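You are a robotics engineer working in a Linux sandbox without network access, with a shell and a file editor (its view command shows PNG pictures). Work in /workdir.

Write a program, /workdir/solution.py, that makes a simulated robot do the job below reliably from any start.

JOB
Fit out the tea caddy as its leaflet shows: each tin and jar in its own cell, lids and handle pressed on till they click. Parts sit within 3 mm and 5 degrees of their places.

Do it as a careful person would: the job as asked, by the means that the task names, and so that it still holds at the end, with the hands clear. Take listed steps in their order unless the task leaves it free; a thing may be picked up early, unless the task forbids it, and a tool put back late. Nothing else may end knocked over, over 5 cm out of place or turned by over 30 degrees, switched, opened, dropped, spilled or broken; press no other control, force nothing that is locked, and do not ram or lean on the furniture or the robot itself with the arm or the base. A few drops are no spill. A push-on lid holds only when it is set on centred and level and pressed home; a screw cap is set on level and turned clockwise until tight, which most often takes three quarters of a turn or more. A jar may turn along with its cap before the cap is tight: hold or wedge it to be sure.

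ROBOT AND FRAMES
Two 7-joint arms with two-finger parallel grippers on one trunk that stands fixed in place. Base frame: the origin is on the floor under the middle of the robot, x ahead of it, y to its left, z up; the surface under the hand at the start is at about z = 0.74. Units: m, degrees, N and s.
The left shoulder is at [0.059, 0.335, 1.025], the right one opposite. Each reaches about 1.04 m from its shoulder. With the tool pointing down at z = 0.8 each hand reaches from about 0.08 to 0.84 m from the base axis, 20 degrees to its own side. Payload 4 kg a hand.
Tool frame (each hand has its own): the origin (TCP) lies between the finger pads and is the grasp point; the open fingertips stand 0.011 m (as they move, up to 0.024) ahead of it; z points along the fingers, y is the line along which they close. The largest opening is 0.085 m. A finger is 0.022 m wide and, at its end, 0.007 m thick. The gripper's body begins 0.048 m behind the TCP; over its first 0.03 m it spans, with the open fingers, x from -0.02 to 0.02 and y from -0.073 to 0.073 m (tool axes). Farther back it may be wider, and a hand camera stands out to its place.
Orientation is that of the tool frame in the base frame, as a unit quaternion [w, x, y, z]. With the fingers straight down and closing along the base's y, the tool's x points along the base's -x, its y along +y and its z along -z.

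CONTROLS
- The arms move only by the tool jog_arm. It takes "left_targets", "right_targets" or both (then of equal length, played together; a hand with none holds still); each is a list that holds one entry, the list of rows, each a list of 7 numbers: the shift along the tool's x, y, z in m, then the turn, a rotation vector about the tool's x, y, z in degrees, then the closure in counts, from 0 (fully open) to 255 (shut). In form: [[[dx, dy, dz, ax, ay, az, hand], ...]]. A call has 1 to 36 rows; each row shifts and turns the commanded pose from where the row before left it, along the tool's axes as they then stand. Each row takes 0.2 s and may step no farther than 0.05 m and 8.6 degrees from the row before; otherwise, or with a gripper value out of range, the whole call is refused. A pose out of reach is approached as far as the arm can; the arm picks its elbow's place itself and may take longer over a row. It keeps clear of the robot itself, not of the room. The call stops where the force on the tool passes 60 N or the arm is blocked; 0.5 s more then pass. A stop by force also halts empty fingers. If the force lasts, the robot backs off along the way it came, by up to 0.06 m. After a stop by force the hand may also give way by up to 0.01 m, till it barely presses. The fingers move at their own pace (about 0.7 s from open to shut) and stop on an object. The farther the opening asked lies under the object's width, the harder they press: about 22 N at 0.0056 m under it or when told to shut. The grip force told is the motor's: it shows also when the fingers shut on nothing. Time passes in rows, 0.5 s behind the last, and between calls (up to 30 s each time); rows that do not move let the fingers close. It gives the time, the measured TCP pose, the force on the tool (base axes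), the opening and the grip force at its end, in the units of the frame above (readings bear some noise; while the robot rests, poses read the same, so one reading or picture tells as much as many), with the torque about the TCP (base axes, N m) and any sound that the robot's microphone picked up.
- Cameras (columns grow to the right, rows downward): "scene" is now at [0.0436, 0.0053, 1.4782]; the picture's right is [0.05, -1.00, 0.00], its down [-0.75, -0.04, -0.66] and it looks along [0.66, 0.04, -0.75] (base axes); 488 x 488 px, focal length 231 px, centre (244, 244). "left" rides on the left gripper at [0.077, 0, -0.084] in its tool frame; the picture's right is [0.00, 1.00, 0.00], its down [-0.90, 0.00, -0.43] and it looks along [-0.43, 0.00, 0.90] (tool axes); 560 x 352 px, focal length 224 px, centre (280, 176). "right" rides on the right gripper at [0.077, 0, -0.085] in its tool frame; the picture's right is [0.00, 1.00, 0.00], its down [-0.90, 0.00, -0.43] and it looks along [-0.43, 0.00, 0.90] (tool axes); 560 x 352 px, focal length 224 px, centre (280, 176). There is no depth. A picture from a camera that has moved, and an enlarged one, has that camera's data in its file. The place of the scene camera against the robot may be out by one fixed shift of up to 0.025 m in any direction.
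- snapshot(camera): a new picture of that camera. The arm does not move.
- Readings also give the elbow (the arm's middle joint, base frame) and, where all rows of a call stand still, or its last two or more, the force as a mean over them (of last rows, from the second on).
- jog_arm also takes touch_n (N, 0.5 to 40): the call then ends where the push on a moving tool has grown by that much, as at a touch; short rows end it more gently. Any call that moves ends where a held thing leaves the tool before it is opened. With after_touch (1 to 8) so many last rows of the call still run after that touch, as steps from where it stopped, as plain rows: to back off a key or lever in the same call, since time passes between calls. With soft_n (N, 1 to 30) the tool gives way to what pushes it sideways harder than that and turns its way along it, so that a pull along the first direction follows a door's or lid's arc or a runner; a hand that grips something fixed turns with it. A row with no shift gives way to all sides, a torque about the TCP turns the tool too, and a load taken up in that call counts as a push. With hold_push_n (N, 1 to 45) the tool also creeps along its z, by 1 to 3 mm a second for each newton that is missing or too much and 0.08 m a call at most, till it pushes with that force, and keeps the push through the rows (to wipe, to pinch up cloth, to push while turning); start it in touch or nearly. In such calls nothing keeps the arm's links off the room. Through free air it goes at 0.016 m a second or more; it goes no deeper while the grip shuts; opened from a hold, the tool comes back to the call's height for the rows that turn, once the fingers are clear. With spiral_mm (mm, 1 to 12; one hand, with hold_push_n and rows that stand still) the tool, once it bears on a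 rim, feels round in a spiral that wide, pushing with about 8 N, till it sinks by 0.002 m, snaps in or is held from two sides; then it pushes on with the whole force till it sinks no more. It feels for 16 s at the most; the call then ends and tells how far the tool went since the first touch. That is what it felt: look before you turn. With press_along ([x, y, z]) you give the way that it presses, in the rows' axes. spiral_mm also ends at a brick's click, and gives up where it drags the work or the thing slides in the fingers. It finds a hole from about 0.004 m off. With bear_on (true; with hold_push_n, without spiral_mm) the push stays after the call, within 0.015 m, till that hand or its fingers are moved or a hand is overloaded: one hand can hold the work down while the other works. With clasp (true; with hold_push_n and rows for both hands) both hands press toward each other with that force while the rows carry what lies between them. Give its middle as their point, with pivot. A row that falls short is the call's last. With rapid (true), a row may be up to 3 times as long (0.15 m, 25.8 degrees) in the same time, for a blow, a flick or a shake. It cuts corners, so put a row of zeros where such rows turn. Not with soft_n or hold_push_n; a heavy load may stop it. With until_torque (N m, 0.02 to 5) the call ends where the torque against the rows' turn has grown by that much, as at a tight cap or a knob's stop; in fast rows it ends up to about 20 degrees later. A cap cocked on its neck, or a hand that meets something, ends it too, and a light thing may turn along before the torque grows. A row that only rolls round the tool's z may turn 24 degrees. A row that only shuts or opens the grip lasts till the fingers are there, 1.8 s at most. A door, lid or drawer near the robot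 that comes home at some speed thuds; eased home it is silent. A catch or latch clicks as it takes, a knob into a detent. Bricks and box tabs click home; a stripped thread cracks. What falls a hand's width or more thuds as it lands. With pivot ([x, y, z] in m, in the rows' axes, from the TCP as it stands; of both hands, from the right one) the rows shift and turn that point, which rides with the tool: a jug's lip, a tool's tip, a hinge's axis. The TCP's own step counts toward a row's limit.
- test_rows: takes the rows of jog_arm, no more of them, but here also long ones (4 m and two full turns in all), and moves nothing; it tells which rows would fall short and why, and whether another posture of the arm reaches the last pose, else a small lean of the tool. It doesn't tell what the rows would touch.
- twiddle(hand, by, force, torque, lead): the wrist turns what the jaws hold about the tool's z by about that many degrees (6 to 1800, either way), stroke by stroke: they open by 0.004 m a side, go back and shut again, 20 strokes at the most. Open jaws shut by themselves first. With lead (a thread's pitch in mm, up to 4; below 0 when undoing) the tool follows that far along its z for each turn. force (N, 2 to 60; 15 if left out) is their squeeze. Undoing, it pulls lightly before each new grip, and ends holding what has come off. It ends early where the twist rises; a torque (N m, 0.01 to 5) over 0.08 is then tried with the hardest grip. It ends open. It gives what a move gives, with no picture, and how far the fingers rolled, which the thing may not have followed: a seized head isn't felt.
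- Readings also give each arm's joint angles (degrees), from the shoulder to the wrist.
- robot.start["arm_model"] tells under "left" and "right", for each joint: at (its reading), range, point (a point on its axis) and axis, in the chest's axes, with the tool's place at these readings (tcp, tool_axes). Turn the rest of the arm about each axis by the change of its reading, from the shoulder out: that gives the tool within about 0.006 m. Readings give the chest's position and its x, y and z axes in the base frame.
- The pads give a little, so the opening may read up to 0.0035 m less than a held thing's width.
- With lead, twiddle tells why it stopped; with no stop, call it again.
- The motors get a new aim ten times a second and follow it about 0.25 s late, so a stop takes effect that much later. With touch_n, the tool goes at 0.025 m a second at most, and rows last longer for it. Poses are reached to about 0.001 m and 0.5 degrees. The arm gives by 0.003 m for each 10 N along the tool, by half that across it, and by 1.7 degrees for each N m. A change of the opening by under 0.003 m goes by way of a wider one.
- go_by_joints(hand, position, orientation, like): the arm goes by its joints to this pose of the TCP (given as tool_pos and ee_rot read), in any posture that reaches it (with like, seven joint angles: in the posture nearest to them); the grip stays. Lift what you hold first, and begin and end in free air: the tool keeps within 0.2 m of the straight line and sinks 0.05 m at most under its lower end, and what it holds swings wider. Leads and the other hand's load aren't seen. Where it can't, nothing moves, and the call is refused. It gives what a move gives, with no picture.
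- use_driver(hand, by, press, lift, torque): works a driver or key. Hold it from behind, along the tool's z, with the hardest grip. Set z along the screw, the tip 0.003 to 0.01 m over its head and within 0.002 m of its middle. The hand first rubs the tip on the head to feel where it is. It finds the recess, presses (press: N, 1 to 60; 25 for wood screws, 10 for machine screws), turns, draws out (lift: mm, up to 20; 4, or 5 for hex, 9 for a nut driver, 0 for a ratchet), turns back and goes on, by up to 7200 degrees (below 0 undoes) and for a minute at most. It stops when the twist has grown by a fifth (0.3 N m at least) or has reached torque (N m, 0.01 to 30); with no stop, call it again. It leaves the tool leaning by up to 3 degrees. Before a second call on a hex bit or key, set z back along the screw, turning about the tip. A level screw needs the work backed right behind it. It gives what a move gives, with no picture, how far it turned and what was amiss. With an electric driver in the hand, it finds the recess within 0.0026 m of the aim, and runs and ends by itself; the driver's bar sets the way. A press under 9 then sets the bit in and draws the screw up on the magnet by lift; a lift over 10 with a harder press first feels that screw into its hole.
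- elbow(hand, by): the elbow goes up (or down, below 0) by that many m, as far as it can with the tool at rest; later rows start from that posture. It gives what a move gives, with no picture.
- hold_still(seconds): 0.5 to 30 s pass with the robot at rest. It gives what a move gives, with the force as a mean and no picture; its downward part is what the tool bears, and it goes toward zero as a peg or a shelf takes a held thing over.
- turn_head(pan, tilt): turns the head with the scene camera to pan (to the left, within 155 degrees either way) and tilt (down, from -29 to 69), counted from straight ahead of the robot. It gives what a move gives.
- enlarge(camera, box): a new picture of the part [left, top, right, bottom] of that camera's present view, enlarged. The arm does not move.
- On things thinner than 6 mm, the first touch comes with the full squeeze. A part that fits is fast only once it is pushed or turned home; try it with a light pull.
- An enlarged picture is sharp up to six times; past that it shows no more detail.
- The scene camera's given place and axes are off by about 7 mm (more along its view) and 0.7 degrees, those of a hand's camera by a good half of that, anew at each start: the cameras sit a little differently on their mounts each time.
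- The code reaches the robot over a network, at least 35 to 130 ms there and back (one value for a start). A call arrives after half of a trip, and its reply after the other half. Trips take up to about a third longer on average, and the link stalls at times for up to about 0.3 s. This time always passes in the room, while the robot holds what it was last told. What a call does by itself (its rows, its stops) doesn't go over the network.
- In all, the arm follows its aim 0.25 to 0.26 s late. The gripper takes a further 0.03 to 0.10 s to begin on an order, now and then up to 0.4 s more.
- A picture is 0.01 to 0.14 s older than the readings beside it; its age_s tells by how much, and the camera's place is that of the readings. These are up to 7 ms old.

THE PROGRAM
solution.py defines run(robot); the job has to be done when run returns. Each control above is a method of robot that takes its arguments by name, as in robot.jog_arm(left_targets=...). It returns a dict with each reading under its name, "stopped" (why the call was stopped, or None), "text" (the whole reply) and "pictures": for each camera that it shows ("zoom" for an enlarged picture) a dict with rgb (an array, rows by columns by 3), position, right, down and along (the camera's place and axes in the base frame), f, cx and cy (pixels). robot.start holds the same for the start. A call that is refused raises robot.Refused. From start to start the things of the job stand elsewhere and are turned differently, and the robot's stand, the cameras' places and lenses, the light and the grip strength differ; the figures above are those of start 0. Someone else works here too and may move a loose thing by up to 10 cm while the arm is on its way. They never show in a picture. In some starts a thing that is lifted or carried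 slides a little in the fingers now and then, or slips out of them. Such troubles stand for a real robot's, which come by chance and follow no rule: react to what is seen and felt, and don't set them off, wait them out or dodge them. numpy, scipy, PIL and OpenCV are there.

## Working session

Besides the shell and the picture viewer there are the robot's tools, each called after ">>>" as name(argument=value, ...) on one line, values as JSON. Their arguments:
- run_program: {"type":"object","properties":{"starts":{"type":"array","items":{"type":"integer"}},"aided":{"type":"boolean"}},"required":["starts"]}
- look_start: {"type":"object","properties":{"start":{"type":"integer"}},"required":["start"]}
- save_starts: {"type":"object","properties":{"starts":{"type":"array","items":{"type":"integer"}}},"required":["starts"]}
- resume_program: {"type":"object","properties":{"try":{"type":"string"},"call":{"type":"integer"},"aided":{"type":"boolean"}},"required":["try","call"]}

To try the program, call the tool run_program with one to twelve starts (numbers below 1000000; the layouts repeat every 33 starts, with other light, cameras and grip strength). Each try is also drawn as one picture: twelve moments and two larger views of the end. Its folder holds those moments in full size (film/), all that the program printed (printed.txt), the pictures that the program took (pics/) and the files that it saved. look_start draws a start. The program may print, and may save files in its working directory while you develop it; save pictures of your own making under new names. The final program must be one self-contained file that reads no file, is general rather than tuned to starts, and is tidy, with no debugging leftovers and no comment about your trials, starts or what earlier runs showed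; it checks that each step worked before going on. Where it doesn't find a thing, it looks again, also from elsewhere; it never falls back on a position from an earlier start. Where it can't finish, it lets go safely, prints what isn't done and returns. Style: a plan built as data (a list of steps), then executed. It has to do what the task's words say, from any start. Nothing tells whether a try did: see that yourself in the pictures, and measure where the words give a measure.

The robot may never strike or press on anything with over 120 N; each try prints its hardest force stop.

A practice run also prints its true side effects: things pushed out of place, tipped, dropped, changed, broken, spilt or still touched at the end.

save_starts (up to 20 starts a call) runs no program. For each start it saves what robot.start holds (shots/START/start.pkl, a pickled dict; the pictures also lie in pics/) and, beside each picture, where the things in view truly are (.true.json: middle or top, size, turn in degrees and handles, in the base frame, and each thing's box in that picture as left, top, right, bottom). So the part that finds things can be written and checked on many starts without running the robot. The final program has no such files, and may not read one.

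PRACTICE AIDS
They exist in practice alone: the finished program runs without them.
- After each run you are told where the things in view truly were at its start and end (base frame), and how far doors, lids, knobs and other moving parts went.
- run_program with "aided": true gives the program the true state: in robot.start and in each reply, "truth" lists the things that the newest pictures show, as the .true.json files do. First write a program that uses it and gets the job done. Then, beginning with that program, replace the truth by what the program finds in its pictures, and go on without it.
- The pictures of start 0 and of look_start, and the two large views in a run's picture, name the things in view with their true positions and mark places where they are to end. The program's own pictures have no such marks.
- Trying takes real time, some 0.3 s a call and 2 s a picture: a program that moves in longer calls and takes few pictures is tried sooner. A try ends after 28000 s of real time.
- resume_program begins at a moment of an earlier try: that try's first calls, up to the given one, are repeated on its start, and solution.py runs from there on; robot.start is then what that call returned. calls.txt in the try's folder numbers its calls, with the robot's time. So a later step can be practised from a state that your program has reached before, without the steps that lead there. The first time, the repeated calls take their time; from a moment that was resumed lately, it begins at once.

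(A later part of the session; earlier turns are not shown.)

```bash
cd /workdir && cat src/50_world.py
```

```text
# ---------------------------------------------------------------- the world

CADDY_VIEWS = [(-110, -10, 0.31, 0.05), (-40, 15, 0.36, -0.1), (35, 0, 0.24, 0.08), (115, -10, 0.33, -0.06)]
SEARCH_SPOTS = [(0.5, 0.3), (0.8, 0.33), (0.72, 0.05), (0.52, 0.05)]
SEARCH_VIEWS = [[(-60, 10, 0.33), (-20, 35, 0.33), (20, 30, 0.33), (60, 10, 0.33)],
                [(70, 0, 0.28), (40, 25, 0.28), (-40, 25, 0.28), (-70, 0, 0.28)]]
CLOSE_VIEWS = [(-75, -10, 0.27), (0, 30, 0.27), (75, -10, 0.27)]
TABLE_LOW, TABLE_HIGH = np.array([0.25, -0.62]), np.array([1.0, 0.62])


def best_fitting(name, kind, frames, pictures, count):
    """Of the first frames, the one where that kind fits the pictures best, or None where none fits."""
    guesses = [Thing(name, kind, frame) for frame in itertools.islice(frames, count)]
    for guess in guesses:
        nudge(guess, pictures, slides(0.009, 0.003, (-2, 0, 2)), 0.003)
        fit([guess], pictures, STANDING)
    supports = [support(guess, pictures) for guess in guesses]
    return guesses[np.argmax(supports)] if max(supports, default=0) > 0.45 else None


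def ratings_of(thing, pictures, others):
    """For each name that a thing of its kind may have, how well its shape and colour in the pictures suit it."""
    shape = support(thing, pictures, others)
    if thing.flat:
        return {thing.name: shape}
    seen = side_colours(thing, pictures, others)
    return {name: shape + 0.06 - 1.3 * colour_miss(seen, colour)
            for name, (kind, colour) in COLOURS.items() if kind.bands == thing.kind.bands}


def tray_colours(frame, pictures, others=Solids()):
    points = apply(frame, grid((-0.1, -0.12, TRAY_FLOOR), (0.1, 0.12, TRAY_FLOOR), 0.01))
    return np.vstack([picture.colours(picture.project(points))[picture.shows(points, others)] for picture in pictures])


def pale(colours):
    return colours[:, 2] > 0.66 * colours[:, 0]


class World:
    """Where everything is, as far as the robot has seen it."""

    def __init__(self, rig):
        self.rig, self.surveyed = rig, False
        self.caddy, self.rack, self.leaflet, self.trays, self.fence = None, None, None, [], Solids()
        self.loose, self.seated, self.lost = [], [], []

    def solids(self, *but):
        things = [self.caddy, self.rack, self.leaflet, *self.trays, *self.loose, *self.seated, *(arm.held for arm in self.rig.arms)]
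        return join([self.fence] + [thing.solids for thing in things if thing and thing not in but])

    def ground(self):
        table = Solids.box((0.15, -1, TABLE - 0.1), (1.3, 1, TABLE)).only([0])
        return join([table, CADDY_BOTTOM.moved(self.caddy.frame)] + [TRAY_BOTTOM.moved(tray.frame) for tray in self.trays])

    def floor(self, point):
        ground = self.ground()
        under = ground.distances([(*point[:2], TABLE + 0.001)])[:, 0] < 0
        return ground.bounds()[1][under, 2].max(initial=TABLE)

    def in_rack(self, thing):
        return thing in self.loose and any(kind is thing.kind and np.allclose(self.rack.frame @ place, thing.frame, atol=1e-4)
                                           for _, kind, place in RACK_PLACES)

    def shift(self, thing, frame):
        """Moves a thing together with those that go with it."""
        group = [thing]
        if thing is self.caddy:
            group += self.seated
        elif thing is self.rack or self.in_rack(thing):
            tray = min(self.trays, key=lambda tray: norm(tray.middle - self.rack.middle))
            group = [self.rack, tray, *filter(self.in_rack, self.loose)]
        change = frame @ inv(thing.frame)
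        for part in group:
            part.frame = change @ part.frame

    def lose(self, thing):
        self.loose.remove(thing)
        self.lost.append(thing)

    # ---- going about

    def travel(self, arm, goal):
        """Takes the hand and its load up, across over everything, and down to the goal."""
        room, hand = self.solids(arm.held) + arm.other.solids, arm.hand()
        margin = min(0.02, *(0.8 * hand.moved(end).gap(room, 0.03) for end in (arm.aim, goal)))
        lowest = TABLE + TIN.height + 0.02 - min(hand.moved(pose(rotation=end[:3, :3])).wire[:, 2].min() for end in (arm.aim, goal))
        if norm((goal - arm.aim)[:2, 3]) < 0.06:
            lowest = TABLE
        for rise, pull in itertools.product((0, 0.03, 0.06, 0.1, 0.15, 0.2), (0, 0.08)):
            level = max(lowest, min(arm.aim[2, 3], goal[2, 3]) + rise, max(arm.aim[2, 3], goal[2, 3]) - 0.15 * (rise == 0))
            up, over = (arm.drawn_in(shifted(end, UP * max(0, level - end[2, 3])), pull) for end in (arm.aim, goal))
            way = arm.way_to(up, 0.03) + arm.way_to(over, 0.03, up) + list(spread(over, goal, 0.03))
            if all(hand.moved(frame).gap(room, margin) >= margin for frame in way):
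                for stop in (up, over, goal):
                    arm.cross(stop)
                return
        raise Trouble(f"no free way for the {arm.side} hand")

    def park(self, *arms):
        for arm in arms or self.rig.arms:
            if norm(arm.aim[:3, 3] - arm.rest[:3, 3]) > 0.02:
                self.travel(arm, arm.rest)

    def overview(self):
        """The table in six enlarged pictures by the head's camera."""
        self.park()
        return [self.rig.look(None, [*grid((x - 0.17, y - 0.2, TABLE), (x + 0.17, y + 0.2, TABLE), 0.1), (x + 0.17, y, z)], 0.02)
                for x, z in ((0.44, 0.85), (0.78, 1.02)) for y in (-0.36, 0.04, 0.44)]

    def view(self, arm, target, twist, pitch, distance, points, margin):
        """A picture of the target by that hand, as a list that is empty where the view is not to be had."""
        frame = arm.viewpoint(target, twist, pitch, distance)
        if not arm.reaches(frame) or arm.hand().moved(frame).gap(self.solids(arm.held), 0.03) < 0.03:
            return []
        self.travel(arm, frame)
        return [self.rig.look(arm, points, margin)]

    def view_caddy(self, arm, choice):
        """A picture of the caddy across one of its corners, the easiest for that hand first."""
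        target = self.caddy.middle + UP * 0.04
        straight, now = bearing(target - arm.shoulder), heading_and_swing(arm.aim)[0]
        twists = wrap(bearing(self.caddy.frame[:, 0]) + np.arange(45, 360, 90) - straight)
        twists = sorted(twists[np.abs(twists) < 125], key=lambda twist: abs(twist - wrap(now - straight)))
        return self.view(arm, target, twists[choice], -5, 0.32, [*self.caddy.solids.wire, target + UP * 0.1], 0.02)

    def view_across(self, arm):
        """A picture that shows the flat thing in that hand from its side, by the head or by the other hand."""
        thing, other = arm.held, arm.other
        screens = self.solids(thing) + arm.solids

        def worth(eye):
            facing = abs(unit(eye - thing.middle) @ thing.frame[:3, 1])
            return facing * np.mean(~screens.hide(eye, thing.solids.wire))

        if worth(self.rig.head.mount[:3, 3]) > 0.27:
            other = None
        elif norm(other.eye(other.aim) - thing.middle) > 0.42 or worth(other.eye(other.aim)) < 0.27:
            frames = [other.viewpoint(thing.middle, twist, pitch, 0.33) for twist in range(-120, 121, 30) for pitch in (-30, -15)]
            frames = [frame for frame in frames if other.reaches(frame) and other.hand().moved(frame).gap(screens, 0.05) >= 0.05]
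            if not frames:
                return []
            self.travel(other, max(frames, key=lambda frame: worth(other.eye(frame)) - 0.1 * other.strain(frame)))
        if norm(thing.middle - self.caddy.middle) > 0.2:
            return [self.rig.look(other, thing.solids.wire, 0.02)]
        return [self.aligned(self.rig.look(other, (thing.solids + self.caddy.solids).wire, 0.02))]

    def aligned(self, picture):
        """The picture, with its camera's place made to agree with where the caddy is known to be."""
        known = self.caddy.frame
        if self.measure(self.caddy, [picture]):
            picture.given = known @ inv(self.caddy.frame) @ picture.given
            self.shift(self.caddy, known)
        return picture

    # ---- the first survey

    def survey(self):
        """Corrects the cameras on the caddy, and finds everything."""
        self.loose, scene = [], self.overview()
        frames = matches(CADDY, scene, (0.3, -0.3), (0.8, 0.45), TABLE, range(0, 180, 4), 0.008)
        for frame in itertools.islice(frames, 3):
            self.caddy, self.rig.head.correction = Thing("caddy", CADDY, frame), pose()
            if calibrate(self.rig.head, self.caddy, scene, STANDING) > 0.7:
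                break
        else:
            raise Trouble("the caddy is not in sight")
        self.find_fixtures(scene)
        seen = {arm: self.calibrate_hand(arm) for arm in (self.rig.right, self.rig.left)}
        if calibrate(self.rig.head, self.caddy, scene, KNOWN) < 0.7:
            raise Trouble("the head's camera does not show the caddy where the hand's does")
        self.find_fixtures(scene)
        self.find_front(scene + seen[self.rig.left] + seen[self.rig.right])
        for pictures in (scene, *seen.values()):
            self.balance_white(pictures)
        self.lost = [Thing(name, kind, None) for name, (kind, _) in COLOURS.items() for _ in range(4 if kind is LID else 1)]
        self.surveyed = True
        self.search(scene)

    def calibrate_hand(self, arm):
        pictures, middle = [], self.caddy.middle
        for twist, pitch, distance, aside in CADDY_VIEWS:
            target = middle + turn(z=bearing(middle - arm.shoulder) + twist) @ (0, aside, 0)
            pictures += self.view(arm, target, twist, pitch, distance, self.caddy.solids.wire, 0.04)
        self.park(arm)
        if len(pictures) < 3 or calibrate(arm.camera, self.caddy, pictures, STANDING) < 0.6:
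            raise Trouble(f"the {arm.side} hand's pictures do not agree on the caddy")
        return pictures

    def find_fixtures(self, scene):
        """The leaflet, the trays, and the rack in which the handle and the dividers stand."""
        frames = matches(LEAFLET, scene, (0.75, -0.3), (1.05, 0.5), TABLE, (-2, 0, 2), 0.005)
        self.leaflet = leaflet = best_fitting("leaflet", LEAFLET, frames, scene, 6)
        frames = matches(TRAY, scene, (0.35, -0.5), (0.85, 0.7), TABLE, range(-6, 7, 3), 0.008)
        frames = [frame for frame in itertools.islice(frames, 80) if pale(tray_colours(frame, scene)).mean() > 0.5]
        self.trays = [best_fitting("tray", TRAY, (frame for frame in frames if side * (frame[1, 3] - leaflet.middle[1]) > 0), scene, 3)
                      for side in (-1, 1) if leaflet]
        if not leaflet or not all(self.trays):
            raise Trouble("the leaflet or a tray is not in sight")
        frames = [next(matches(HANDLE, scene, tray.middle - 0.125, tray.middle + 0.125, TABLE + TRAY_FLOOR, (87, 90, 93), 0.004),
                       tray.frame) for tray in self.trays]
        handle = best_fitting("handle", HANDLE, frames, scene, 2)
        if not handle:
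            raise Trouble("the handle is not in sight")
        self.rack = Thing("rack", RACK, handle.frame)
        self.loose = [Thing(name, kind, handle.frame @ place) for name, kind, place in RACK_PLACES]
        far, left = leaflet.frame[0, 3] + 0.06, max(tray.middle[1] for tray in self.trays) + TRAY_HALF[1] + 0.1
        fence = Solids.box((far, -1, TABLE), (far + 0.1, 1, 1.6)) + Solids.box((0, left, TABLE), (far, left + 0.1, 1.6))
        self.fence = fence.only([0, 1])

    def find_front(self, pictures):
        """Turns the caddy's frame so that the side with the brass plate is its front."""
        plate = grid((-0.04, -0.0653, 0.014), (0.04, -0.0653, 0.03), 0.004)
        beside = plate * (0.5, 1, 1) + np.sign(plate + 1e-4) * (0.065, 0, 0)
        frames, shines = [self.caddy.frame @ upright((0, 0, 0), yaw) for yaw in (0, 180)], []
        for frame in frames:
            shine, weight = 0.03 * 0.33, 0.03
            for picture in pictures:
                facing = unit(picture.eye - apply(frame, plate.mean(0))) @ -frame[:3, 1]
                patches = [points[picture.shows(points, own=self.caddy.solids)] for points in (apply(frame, plate), apply(frame, beside))]
                if facing > 0.12 and min(map(len, patches)) > len(plate) / 2:
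                    on, off = (np.median(picture.colours(picture.project(points))[:, 1]) + 5 for points in patches)
                    shine, weight = shine + facing ** 2 * np.log(on / off), weight + facing ** 2
            shines.append(shine / weight)
        if abs(shines[0] - shines[1]) < 0.12:
            raise Trouble("the caddy's front could not be told from its back")
        self.caddy.frame = frames[np.argmax(shines)]

    def balance_white(self, pictures):
        seen = np.vstack([tray_colours(tray.frame, pictures, self.solids()) for tray in self.trays])
        pictures[0].camera.white = np.median(seen[pale(seen)], 0) if pale(seen).sum() > 30 else self.rig.head.white

    # ---- finding

    def search(self, scene=None):
        """Finds what is lost: with the head's camera, then with the hands' from other sides."""
        if not scene:
            scene = self.overview()
            self.review(scene)
        for _ in range(2):
            self.detect(scene, 0.64)
        self.detect_fallen(scene, 0.2)
        for views, arm in itertools.product(SEARCH_VIEWS, (self.rig.right, self.rig.left)):
            if self.lost:
                self.park()
                spots = [np.array([x, y * arm.sign, TABLE + 0.03]) for x, y in SEARCH_SPOTS]
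                pictures = [picture for spot, view in zip(spots, views) for picture in self.view(arm, spot, *view, [spot], 1)]
                self.detect(pictures, 0.56)
                self.detect_fallen(pictures, 0.35)

    def review(self, scene):
        """Follows the caddy and the rack to where they are now, and checks on all loose things."""
        if not self.measure(self.caddy, scene) and not self.follow(self.caddy, CADDY, scene):
            raise Trouble("the caddy is not in sight")
        self.check(self.loose, scene)
        if any(thing.kind is HANDLE for thing in self.lost):
            self.follow(self.rack, HANDLE, scene)

    def follow(self, thing, kind, scene):
        """Moves the thing to where, some way off, the pictures show that kind. Tells whether they do."""
        place, yaws = thing.frame[:3, 3], bearing(thing.frame[:, 0]) + np.arange(-60, 61, 3)
        found = best_fitting("", kind, matches(kind, scene, place - 0.13, place + 0.13, place[2], yaws, 0.005), scene, 4)
        if found:
            self.shift(thing, found.frame)
        return bool(found)

    def detect(self, pictures, sure):
        """Looks in the pictures for the things that are lost, the tall ones first as they hide others."""
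        for kinds in ((HANDLE,), (LONG_DIVIDER, SHORT_DIVIDER), (TIN, LIDDED_TIN, JAR), (LID,)):
            guesses = [guess for kind in kinds if any(thing.kind is kind for thing in self.lost)
                       for guess in itertools.islice(self.guesses(kind, pictures), 36)]
            ratings = {guess: self.rate(guess, pictures) for guess in guesses}
            while True:
                pairs = [(ratings[guess][thing.name], guess, thing) for guess in guesses for thing in self.lost
                         if thing.kind is guess.kind and self.suits(thing.name, ratings[guess])]
                rating, best, thing = max(pairs, key=lambda pair: pair[0], default=(0, None, None))
                if rating < sure:
                    break
                thing.frame = best.frame
                self.lost.remove(thing)
                self.loose.append(thing)
                ratings.update({guess: self.rate(guess, pictures) for guess in guesses if norm(guess.middle - best.middle) < 0.16})

    def suits(self, name, ratings):
        """Whether that name is rated clearly over those of the other lost things, and not under any."""
        lost = [thing.name for thing in self.lost]
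        return name in ratings and all(ratings[name] > rating + (0.04 if other in lost else -0.03)
                                       for other, rating in ratings.items() if other != name)

    def guesses(self, kind, pictures):
        """Free places in sight where a thing of that kind may stand."""
        others = self.solids()
        if not kind.bands:
            yield from (Thing(name, kind, self.rack.frame @ place) for name, its_kind, place in RACK_PLACES if its_kind is kind)
            return
        for frame in itertools.islice(matches(kind, pictures, TABLE_LOW, TABLE_HIGH, TABLE + 0.002, [0], 0.004), 200):
            guess = Thing("", kind, upright((*frame[:2, 3], self.floor(frame[:3, 3]))))
            if guess.solids.gap(others, 0.001) > -0.01 and sights_of(guess, pictures, others):
                nudge(guess, pictures, slides(0.01, 0.002), 0.002, others)
                yield guess

    def rate(self, guess, pictures):
        """Fits a thing on its level to the pictures. Tells for each name how well shape and colour suit it."""
        others = self.solids()
        if guess.solids.gap(others, 0.001) < -0.006 and not guess.flat:
            return {}
        if guess.flat and any(norm(thing.middle - guess.middle) < 0.01 for thing in self.loose + self.seated):
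            return {}
        fitted = replace(guess) if guess.flat else guess
        fit([fitted], pictures, STANDING, FINE[:3], others)
        return ratings_of(fitted, pictures, others)

    def detect_fallen(self, pictures, reach):
        """Looks for each lost thing, lying or standing on anything, around where it was last."""
        for thing in [thing for thing in self.lost if thing.frame is not None]:
            for guess in self.fallen_guesses(thing, pictures, reach)[:2]:
                if self.examine(guess):
                    thing.frame = guess.frame
                    self.lost.remove(thing)
                    self.loose.append(thing)
                    break

    def fallen_guesses(self, thing, pictures, reach):
        kind, others, ratings = thing.kind, self.solids(), {}
        low, high = np.maximum(thing.middle[:2] - reach, TABLE_LOW), np.minimum(thing.middle[:2] + reach, TABLE_HIGH)
        step = np.degrees(0.007 / norm(np.ptp(kind.solids.wire, axis=0) / 2))
        for rotation in FALLEN[kind] + [turn()] * (not thing.flat):
            yaws = [0] if abs(rotation[2, 2]) > 0.9 and not thing.flat else np.arange(0, 360, step)
            for frame in itertools.islice(matches(kind, pictures, low, high, TABLE + 0.01, yaws, 0.005, kind.resting(rotation)), 25):
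                guess = self.bedded(replace(thing, frame=frame), pictures[0].eye)
                nudge(guess, pictures, slides(0.009, 0.003, (-step, -step / 2, 0, step / 2, step)), 0.003, others)
                fit([guess], pictures, STANDING, FINE[:3], others)
                ratings[guess] = ratings_of(guess, pictures, others)[thing.name]
        return sorted((guess for guess in ratings if ratings[guess] > 0.35), key=ratings.get, reverse=True)

    def bedded(self, thing, eye):
        """The thing, moved along the line of sight to the lowest place where it lies free."""
        room, toward = self.solids() + self.ground(), (eye - thing.middle) / (eye - thing.middle)[2]
        for rise in np.arange(-0.01, 0.1, 0.0025):
            raised = replace(thing, frame=shifted(thing.frame, toward * rise))
            if raised.solids.gap(room, 0.001) > -0.0015:
                return raised
        return thing

    def examine(self, guess):
        """Looks closely, from several sides, at a thing that may have fallen. Tells whether it is there."""
        arm, others = min(self.rig.arms, key=lambda arm: norm(guess.middle - arm.shoulder)), self.solids()
        self.park(arm.other)
        pictures = [picture for view in CLOSE_VIEWS for picture in self.view(arm, guess.middle, *view, guess.solids.wire, 0.04)]
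        about = pose(guess.middle, guess.frame[:3, :3])
        ratings = {}
        for flip in (turn(), turn(x=180)) if pictures else ():
            level = replace(guess, frame=about @ pose(rotation=flip) @ inv(about) @ guess.frame)
            tilted = replace(level)
            nudge(level, pictures, slides(0.012, 0.003, range(-8, 9, 2)), 0.003, others)
            fit([level], pictures, STANDING, others=others)
            fit_freely(tilted, pictures, others)
            ratings.update({found: ratings_of(found, pictures, others)[guess.name] + bonus for found, bonus in ((level, 0.04), (tilted, 0))})
        if max(ratings.values(), default=0) < 0.55:
            return False
        guess.frame = max(ratings, key=ratings.get).frame
        return True

    # ---- measuring

    def measure(self, thing, pictures, doubt=STANDING, moves=None, axes=np.eye(3)):
        """Corrects the thing's place by the pictures. Tells whether it is near there, or None where they can't show."""
        others, stayed, moved = self.solids(thing), replace(thing), replace(thing)
        if sum(len(points) for _, points, _ in sights_of(thing, pictures, others)) < 25:
            return None
        nudge(moved, pictures, moves or slides(0.012, 0.002, range(-4, 5, 2) if thing.flat else [0]), 0.002, others)
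        fit([moved], pictures, doubt, others=others, axes=axes)
        fit([stayed], pictures, np.multiply(doubt, 0.2), others=others, axes=axes)
        supports = [support(guess, pictures, others) for guess in (stayed, moved)]
        if max(supports) < 0.45:
            return False
        self.shift(thing, (moved if supports[1] > supports[0] + 0.04 else stayed).frame)
        return True

    def measure_hold(self, arm, pictures):
        """Corrects how the held thing sits between the pads, along which it may have slid."""
        found = self.measure_in_plane(arm.held, pictures, arm.pose[:3, :3])
        arm.hold = replace(arm.hold, frame=inv(arm.pose) @ arm.held.frame)
        return found

    def measure_in_plane(self, thing, pictures, axes):
        """Measures a thing that is free only in the x-z plane of the axes."""
        moves = grid((-0.016, 0, -0.016), (0.016, 0, 0.016), 0.002) @ axes.T, [turn(*axes[:, 1] * a) for a in range(-16, 17, 2)]
        return self.measure(thing, pictures, (0.005, 0.002, 0.005, 5 if thing.kind is HANDLE else 1, 5, 1), moves, axes)

    def check(self, things, pictures):
        """Measures loose things. Those that are not where they were count as lost. Tells whether all are there."""
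        missing = len(self.lost)
        for thing in sorted(things, key=lambda thing: norm(thing.middle - pictures[0].eye)):
            if self.measure(thing, pictures) is False:
                self.lose(thing)
        return len(self.lost) == missing
```

```bash
cd /workdir && cat src/60_grasps.py
```

```text
# ---------------------------------------------------------------- choosing grasps

PAD_POINT = 0.006       # how far behind the fingertips a thing is meant to be pinched
LEAST_GAP = 0.002       # between the hand and what it is not to touch
# The long divider stands so near the handle that the hand has to come a little askew.
SKEWS = [(0, 0, 0)] + [(a * roll, 0, b * yaw) for roll, yaw in ((3, 2), (3, 4)) for a in (1, -1) for b in (1, -1)]
MEETING_PLACES = [(0.5, 0, 1.0), (0.6, 0, 1.0), (0.42, 0, 0.98)]


@dataclass
class Hold:
    """A way of having a part between the pads."""
    cost: float
    frame: np.ndarray   # the part's frame in the tool frame
    pinch: np.ndarray   # the point midway between the pads' contacts, in the part's frame
    width: float        # the opening that the gripper reads on it
    opening: float      # the opening with which the fingers come to it
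    depth: float        # how far the fingertips reach past the pinch


@dataclass
class Handling:
    """How a kind of part is gripped and set in."""
    holds: list
    turns: range        # turns about its axis that leave it the same
    entry: float        # how high over its seat it meets the opening
    force: float        # the push that seats it
    clicks: bool = False


@dataclass
class Grasp:
    cost: float
    arm: Arm
    hold: Hold
    tool: np.ndarray    # the tool's pose
    exit: tuple = ()    # the shifts by which a picked thing is drawn out
    taker: object = None    # the grasp of the hand that takes the thing over


def holds(width, opening, height, pitches, rolls=(0,), places=(0,), depth=PAD_POINT):
    """Holds at a height, which may depend on the pitch, and at places along the part, with the fingers leaning."""
    found = []
    for x, pitch, roll in itertools.product(places, pitches, rolls):
        pinch = np.array([x, 0, height(pitch) if callable(height) else height])
        tool = pose(pinch, tool_axes(0, pitch, roll)) @ pose(UP * (depth - finger_tip(width)))
        cost = 20 * abs(x) + min(abs(pitch) / 25, 3) ** 2 + 0.3 * (pitch < 0) + min(abs(roll) / 15, 3) ** 2
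        found.append(Hold(cost, inv(tool), pinch, width, opening, depth))
    return found


def tips_at(height):
    """The height of the pinch, for each pitch, at which the fingers' foremost corner is at that height."""
    def pinch(pitch):
        cosine, sine = np.cos(np.radians(pitch)), np.sin(np.radians(pitch))
        return height + PAD_POINT * cosine + np.copysign(0.011 * sine, cosine)
    return pinch


ROUND, HALF_TURN, SIDEWAYS = range(0, 360, 15), range(0, 360, 180), (90, -90)
PITCHES = (0, 12, -12, 24, -24, 36, -36, 48)
STEEP = PITCHES + (-48, 60, -60, 72, -72)
LYING_BARREL = holds(0.0483, 0.066, 0.022, (90, -90, 110, -110), depth=0.008)

# Each kind's first holds are for a part that stands; the further ones are for one that has fallen.
HANDLING = {
    SHORT_DIVIDER: Handling(holds(0.0045, 0.022, tips_at(0.021), PITCHES)
                            + holds(0.0396, 0.054, 0.02, [0], SIDEWAYS, (-0.044, -0.032, 0.032, 0.044), 0.0014),
                            HALF_TURN, 0.032, 7),
    LONG_DIVIDER: Handling(holds(0.0045, 0.018, tips_at(0.021), PITCHES + (52, 56, 62), places=(0, -0.0295, 0.0295))
                           + holds(0.0396, 0.054, 0.02, [0], SIDEWAYS, (-0.04, -0.02, 0.02, 0.04), 0.0014),
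                           HALF_TURN, 0.04, 7),
    TIN: Handling(holds(0.0483, 0.063, tips_at(0.051), STEEP) + LYING_BARREL, ROUND, 0.04, 5),
    LIDDED_TIN: Handling(holds(0.0503, 0.065, tips_at(0.075), STEEP) + LYING_BARREL, ROUND, 0.04, 5),
    JAR: Handling(holds(0.0425, 0.057, tips_at(0.0575), STEEP) + LYING_BARREL, ROUND, 0.04, 5),
    LID: Handling(holds(0.0503, 0.065, tips_at(0.003), STEEP) + holds(0.0503, 0.065, tips_at(0.0122), (135, -135, 120, -120)),
                  ROUND, 0.011, 14, True),
    HANDLE: Handling(holds(0.0196, 0.04, HANDLE_BAR, (0, 12, -12, 24, -24), (0, 10, -10, 20, -20), depth=0.01)
                     + holds(0.0196, 0.04, HANDLE_BAR, (0, 15, -15), SIDEWAYS, (-0.032, 0.032), 0.005),
                     HALF_TURN, HANDLE_PIN, 25, True),
}


def cheapest(grasps):
    return min(filter(None, grasps), key=lambda grasp: grasp.cost, default=None)


def backed(tool, length):
    return tool @ pose(-UP * length)


def squared(kind, hold, frame):
    """The hold on a thing that was in that frame, as the flat pads force it to be when they close."""
    if kind in (SHORT_DIVIDER, LONG_DIVIDER):
        axis = frame[:3, np.abs(frame[1, :3]).argmax()]
        change = swing(axis, axis * (0, 1, 0))
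    else:
        axis = frame[:3, 0 if kind is HANDLE else 2]
        change = swing(axis, axis * (1, 0, 1))
    return replace(hold, frame=pose(apply(frame, hold.pinch) * (1, 0, 1), turn(*change) @ frame[:3, :3]) @ pose(-hold.pinch))


class Planner:
    """Each of picking, placing, relaying and passing gives the best grasp of its sort for an arm and a hold, or None."""

    def __init__(self, world):
        self.world, self.arms = world, world.rig.arms

    def judge(self, options, thing):
        """The cheapest of the options, each a grasp with the (solids, poses) that have to be free for it."""
        room, ground, best = self.world.solids(thing), self.world.ground(), None
        for grasp, needs in sorted(options, key=lambda option: option[0].cost):
            if best and grasp.cost > best.cost:
                break
            gap = 0.012
            for solids in (solids.moved(frame) for solids, frames in needs for frame in frames):
                gap = solids.gap(room, gap)
                if gap < LEAST_GAP or solids.gap(ground, LEAST_GAP) < LEAST_GAP:
                    break
            else:
                best = cheapest([best, replace(grasp, cost=grasp.cost + (0.012 - gap) ** 2 * 4e4)])
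        return best

    def choose(self, thing, *uses, arms=None):
        """The cheapest arm and hold for all the uses, each (method, frame). Gives the first use's grasp."""
        best = None
        for hold, arm in itertools.product(sorted(HANDLING[thing.kind].holds, key=lambda hold: hold.cost), arms or self.arms):
            if best and hold.cost + 1 > best.cost:
                break
            grasps = list(itertools.takewhile(bool, (use(arm, thing, frame, hold) for use, frame in uses)))
            if len(grasps) == len(uses):
                best = cheapest([best, replace(grasps[0], cost=hold.cost + sum(grasp.cost for grasp in grasps))])
        return best

    def picking(self, arm, thing, frame, hold):
        """Picking the thing up from the frame."""
        options, tight = [], thing.kind is LONG_DIVIDER
        for yaw, skew in itertools.product(HANDLING[thing.kind].turns, SKEWS if tight else SKEWS[:1]):
            tool = frame @ upright(hold.pinch * (np.cos(np.radians(yaw)), 0, 1)) @ pose(rotation=turn(*skew) @ turn(z=yaw))
            tool = tool @ pose(-hold.pinch) @ inv(hold.frame)
            cost = arm.strain(tool) + (norm(skew) / 3) ** 2 + (0 if thing.flat else (tool[2, 1] / 0.1) ** 2)
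            aside = [(UP * 0.024, UP * 0.024 + side * tool[:3, 1], UP * 0.05 + 1.5 * side * tool[:3, 1]) for side in (-0.04, 0.04)]
            for exit in [(UP * 0.03, UP * 0.06)] + aside * tight:
                way_in, way_out = [backed(tool, length) for length in (0, 0.02, 0.04)], [shifted(tool, shift) for shift in exit]
                if tool[2, 2] < -0.2 and all(map(arm.reaches, (tool, way_in[-1], way_out[-1]))):
                    needs = [(gripper(hold.opening), way_in), (gripper(hold.width), way_out)]
                    options.append((Grasp(cost + len(exit) / 2, arm, hold, tool, exit), needs))
        return self.judge(options, thing)

    def placing(self, arm, thing, frame, hold, turns=None):
        """Setting the thing down at the frame."""
        handling, options = HANDLING[thing.kind], []
        for yaw in turns or handling.turns:
            tool = frame @ upright((0, 0, 0), yaw) @ inv(hold.frame)
            way = [shifted(tool, UP * height) for height in (0, 0.015, 0.03, handling.entry + 0.02)]
            if tool[2, 2] < -0.2 and arm.reaches(way[0]) and arm.reaches(way[-1]):
                options.append((Grasp(arm.strain(tool), arm, hold, tool), [(gripper(hold.width + 0.007), way)]))
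        return self.judge(options, thing)

    def free_spots(self, thing, near):
        """Free and level places for the thing, on the table or across the rack, the nearest first."""
        room, yaws = self.world.solids(thing), range(0, 180, 30) if thing.flat else [0]
        frames = [upright(point + UP * self.world.floor(point), yaw)
                  for point in grid((0.33, -0.42, 0), (0.74, 0.56, 0), 0.04) for yaw in yaws]
        if thing.kind is LONG_DIVIDER:
            frames += [self.world.rack.frame @ upright((0, y, RACK_TOP), yaw) for y in (0.115, 0.135) for yaw in (0, -9, 9)]
        for frame in sorted(frames, key=lambda frame: norm((frame[:3, 3] - near)[:2])):
            lift = UP * 0.025 * (frame[2, 3] > TABLE + RACK_TOP)
            if thing.kind.solids.moved(shifted(frame, lift)).gap(room, 0.02) >= 0.02:
                yield frame

    def relaying(self, arm, thing, goal, hold):
        """Standing the thing on a spot from which it can be taken again for the goal."""
        if hold.frame[2, 2] > -0.2 or thing.kind is HANDLE:
            return None
        place, near, found = self.choose(thing, (self.placing, goal)), (2 * thing.middle + goal[:3, 3]) / 3, []
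        for spot in itertools.islice(self.free_spots(thing, near), 150) if place else ():
            detour = 10 * norm((spot[:3, 3] - near)[:2])
            if found and (len(found) > 12 or detour + 2 > cheapest(found).cost):
                break
            down = self.placing(arm, thing, spot, hold)
            up = down and self.picking(place.arm, thing, spot, place.hold)
            if up:
                found.append(replace(down, cost=down.cost + up.cost + detour))
        return cheapest(found)

    def passing(self, arm, thing, goal, hold):
        """Holding the thing out to the other hand, which takes it in a hold that suits the goal."""
        handling, best = HANDLING[thing.kind], None
        for taken in sorted(handling.holds, key=lambda hold: hold.cost):
            if best and taken.cost + 2 > best.cost:
                break
            for yaw in handling.turns[::1 if thing.flat else 2] if self.placing(arm.other, thing, goal, taken) else ():
                taker = hold.frame @ upright((0, 0, 0), yaw) @ inv(taken.frame)
                ways = [backed(taker, length) for length in (0, 0.03, 0.06, 0.1)] + [pose(UP * 0.03) @ taker]
                gap = min(gripper(taken.opening).moved(frame).gap(gripper(hold.opening), 0.012) for frame in ways)
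                if gap > 0.004:
                    best = cheapest([best, self.meeting(arm, thing, hold, Grasp(taken.cost + (0.012 - gap) * 400, arm.other, taken, taker))])
        return best

    def meeting(self, arm, thing, hold, taker):
        """Where the hands meet, given the taker's pose in the giver's frame: each leans in from its own side."""
        between, apart = unit(UP + taker.tool[:3, 2]), unit(UP - taker.tool[:3, 2])
        axes = np.array([np.cross(between, apart) * arm.sign, apart * arm.sign, between])
        options, load = [], gripper(hold.width) + thing.kind.solids.moved(hold.frame)
        for place, yaw, lean_out in itertools.product(MEETING_PLACES, (0, -20, 20, -40, 40), (0, 20, -20)):
            give = pose(place, turn(z=yaw) @ turn(y=-lean_out) @ FINGERS_DOWN @ (axes * [[np.linalg.det(axes)], [1], [1]]))
            take = give @ taker.tool
            if all(one.reaches(backed(tool, length)) for one, tool in ((arm, give), (arm.other, take)) for length in (0, 0.1)):
                cost = taker.cost + arm.strain(give) + arm.other.strain(take) + (yaw / 40) ** 2
                grasp = Grasp(cost, arm, hold, give, taker=replace(taker, tool=take))
                options.append((grasp, [(load, [give]), (gripper(taker.hold.opening), [take])]))
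        return self.judge(options, thing)
```

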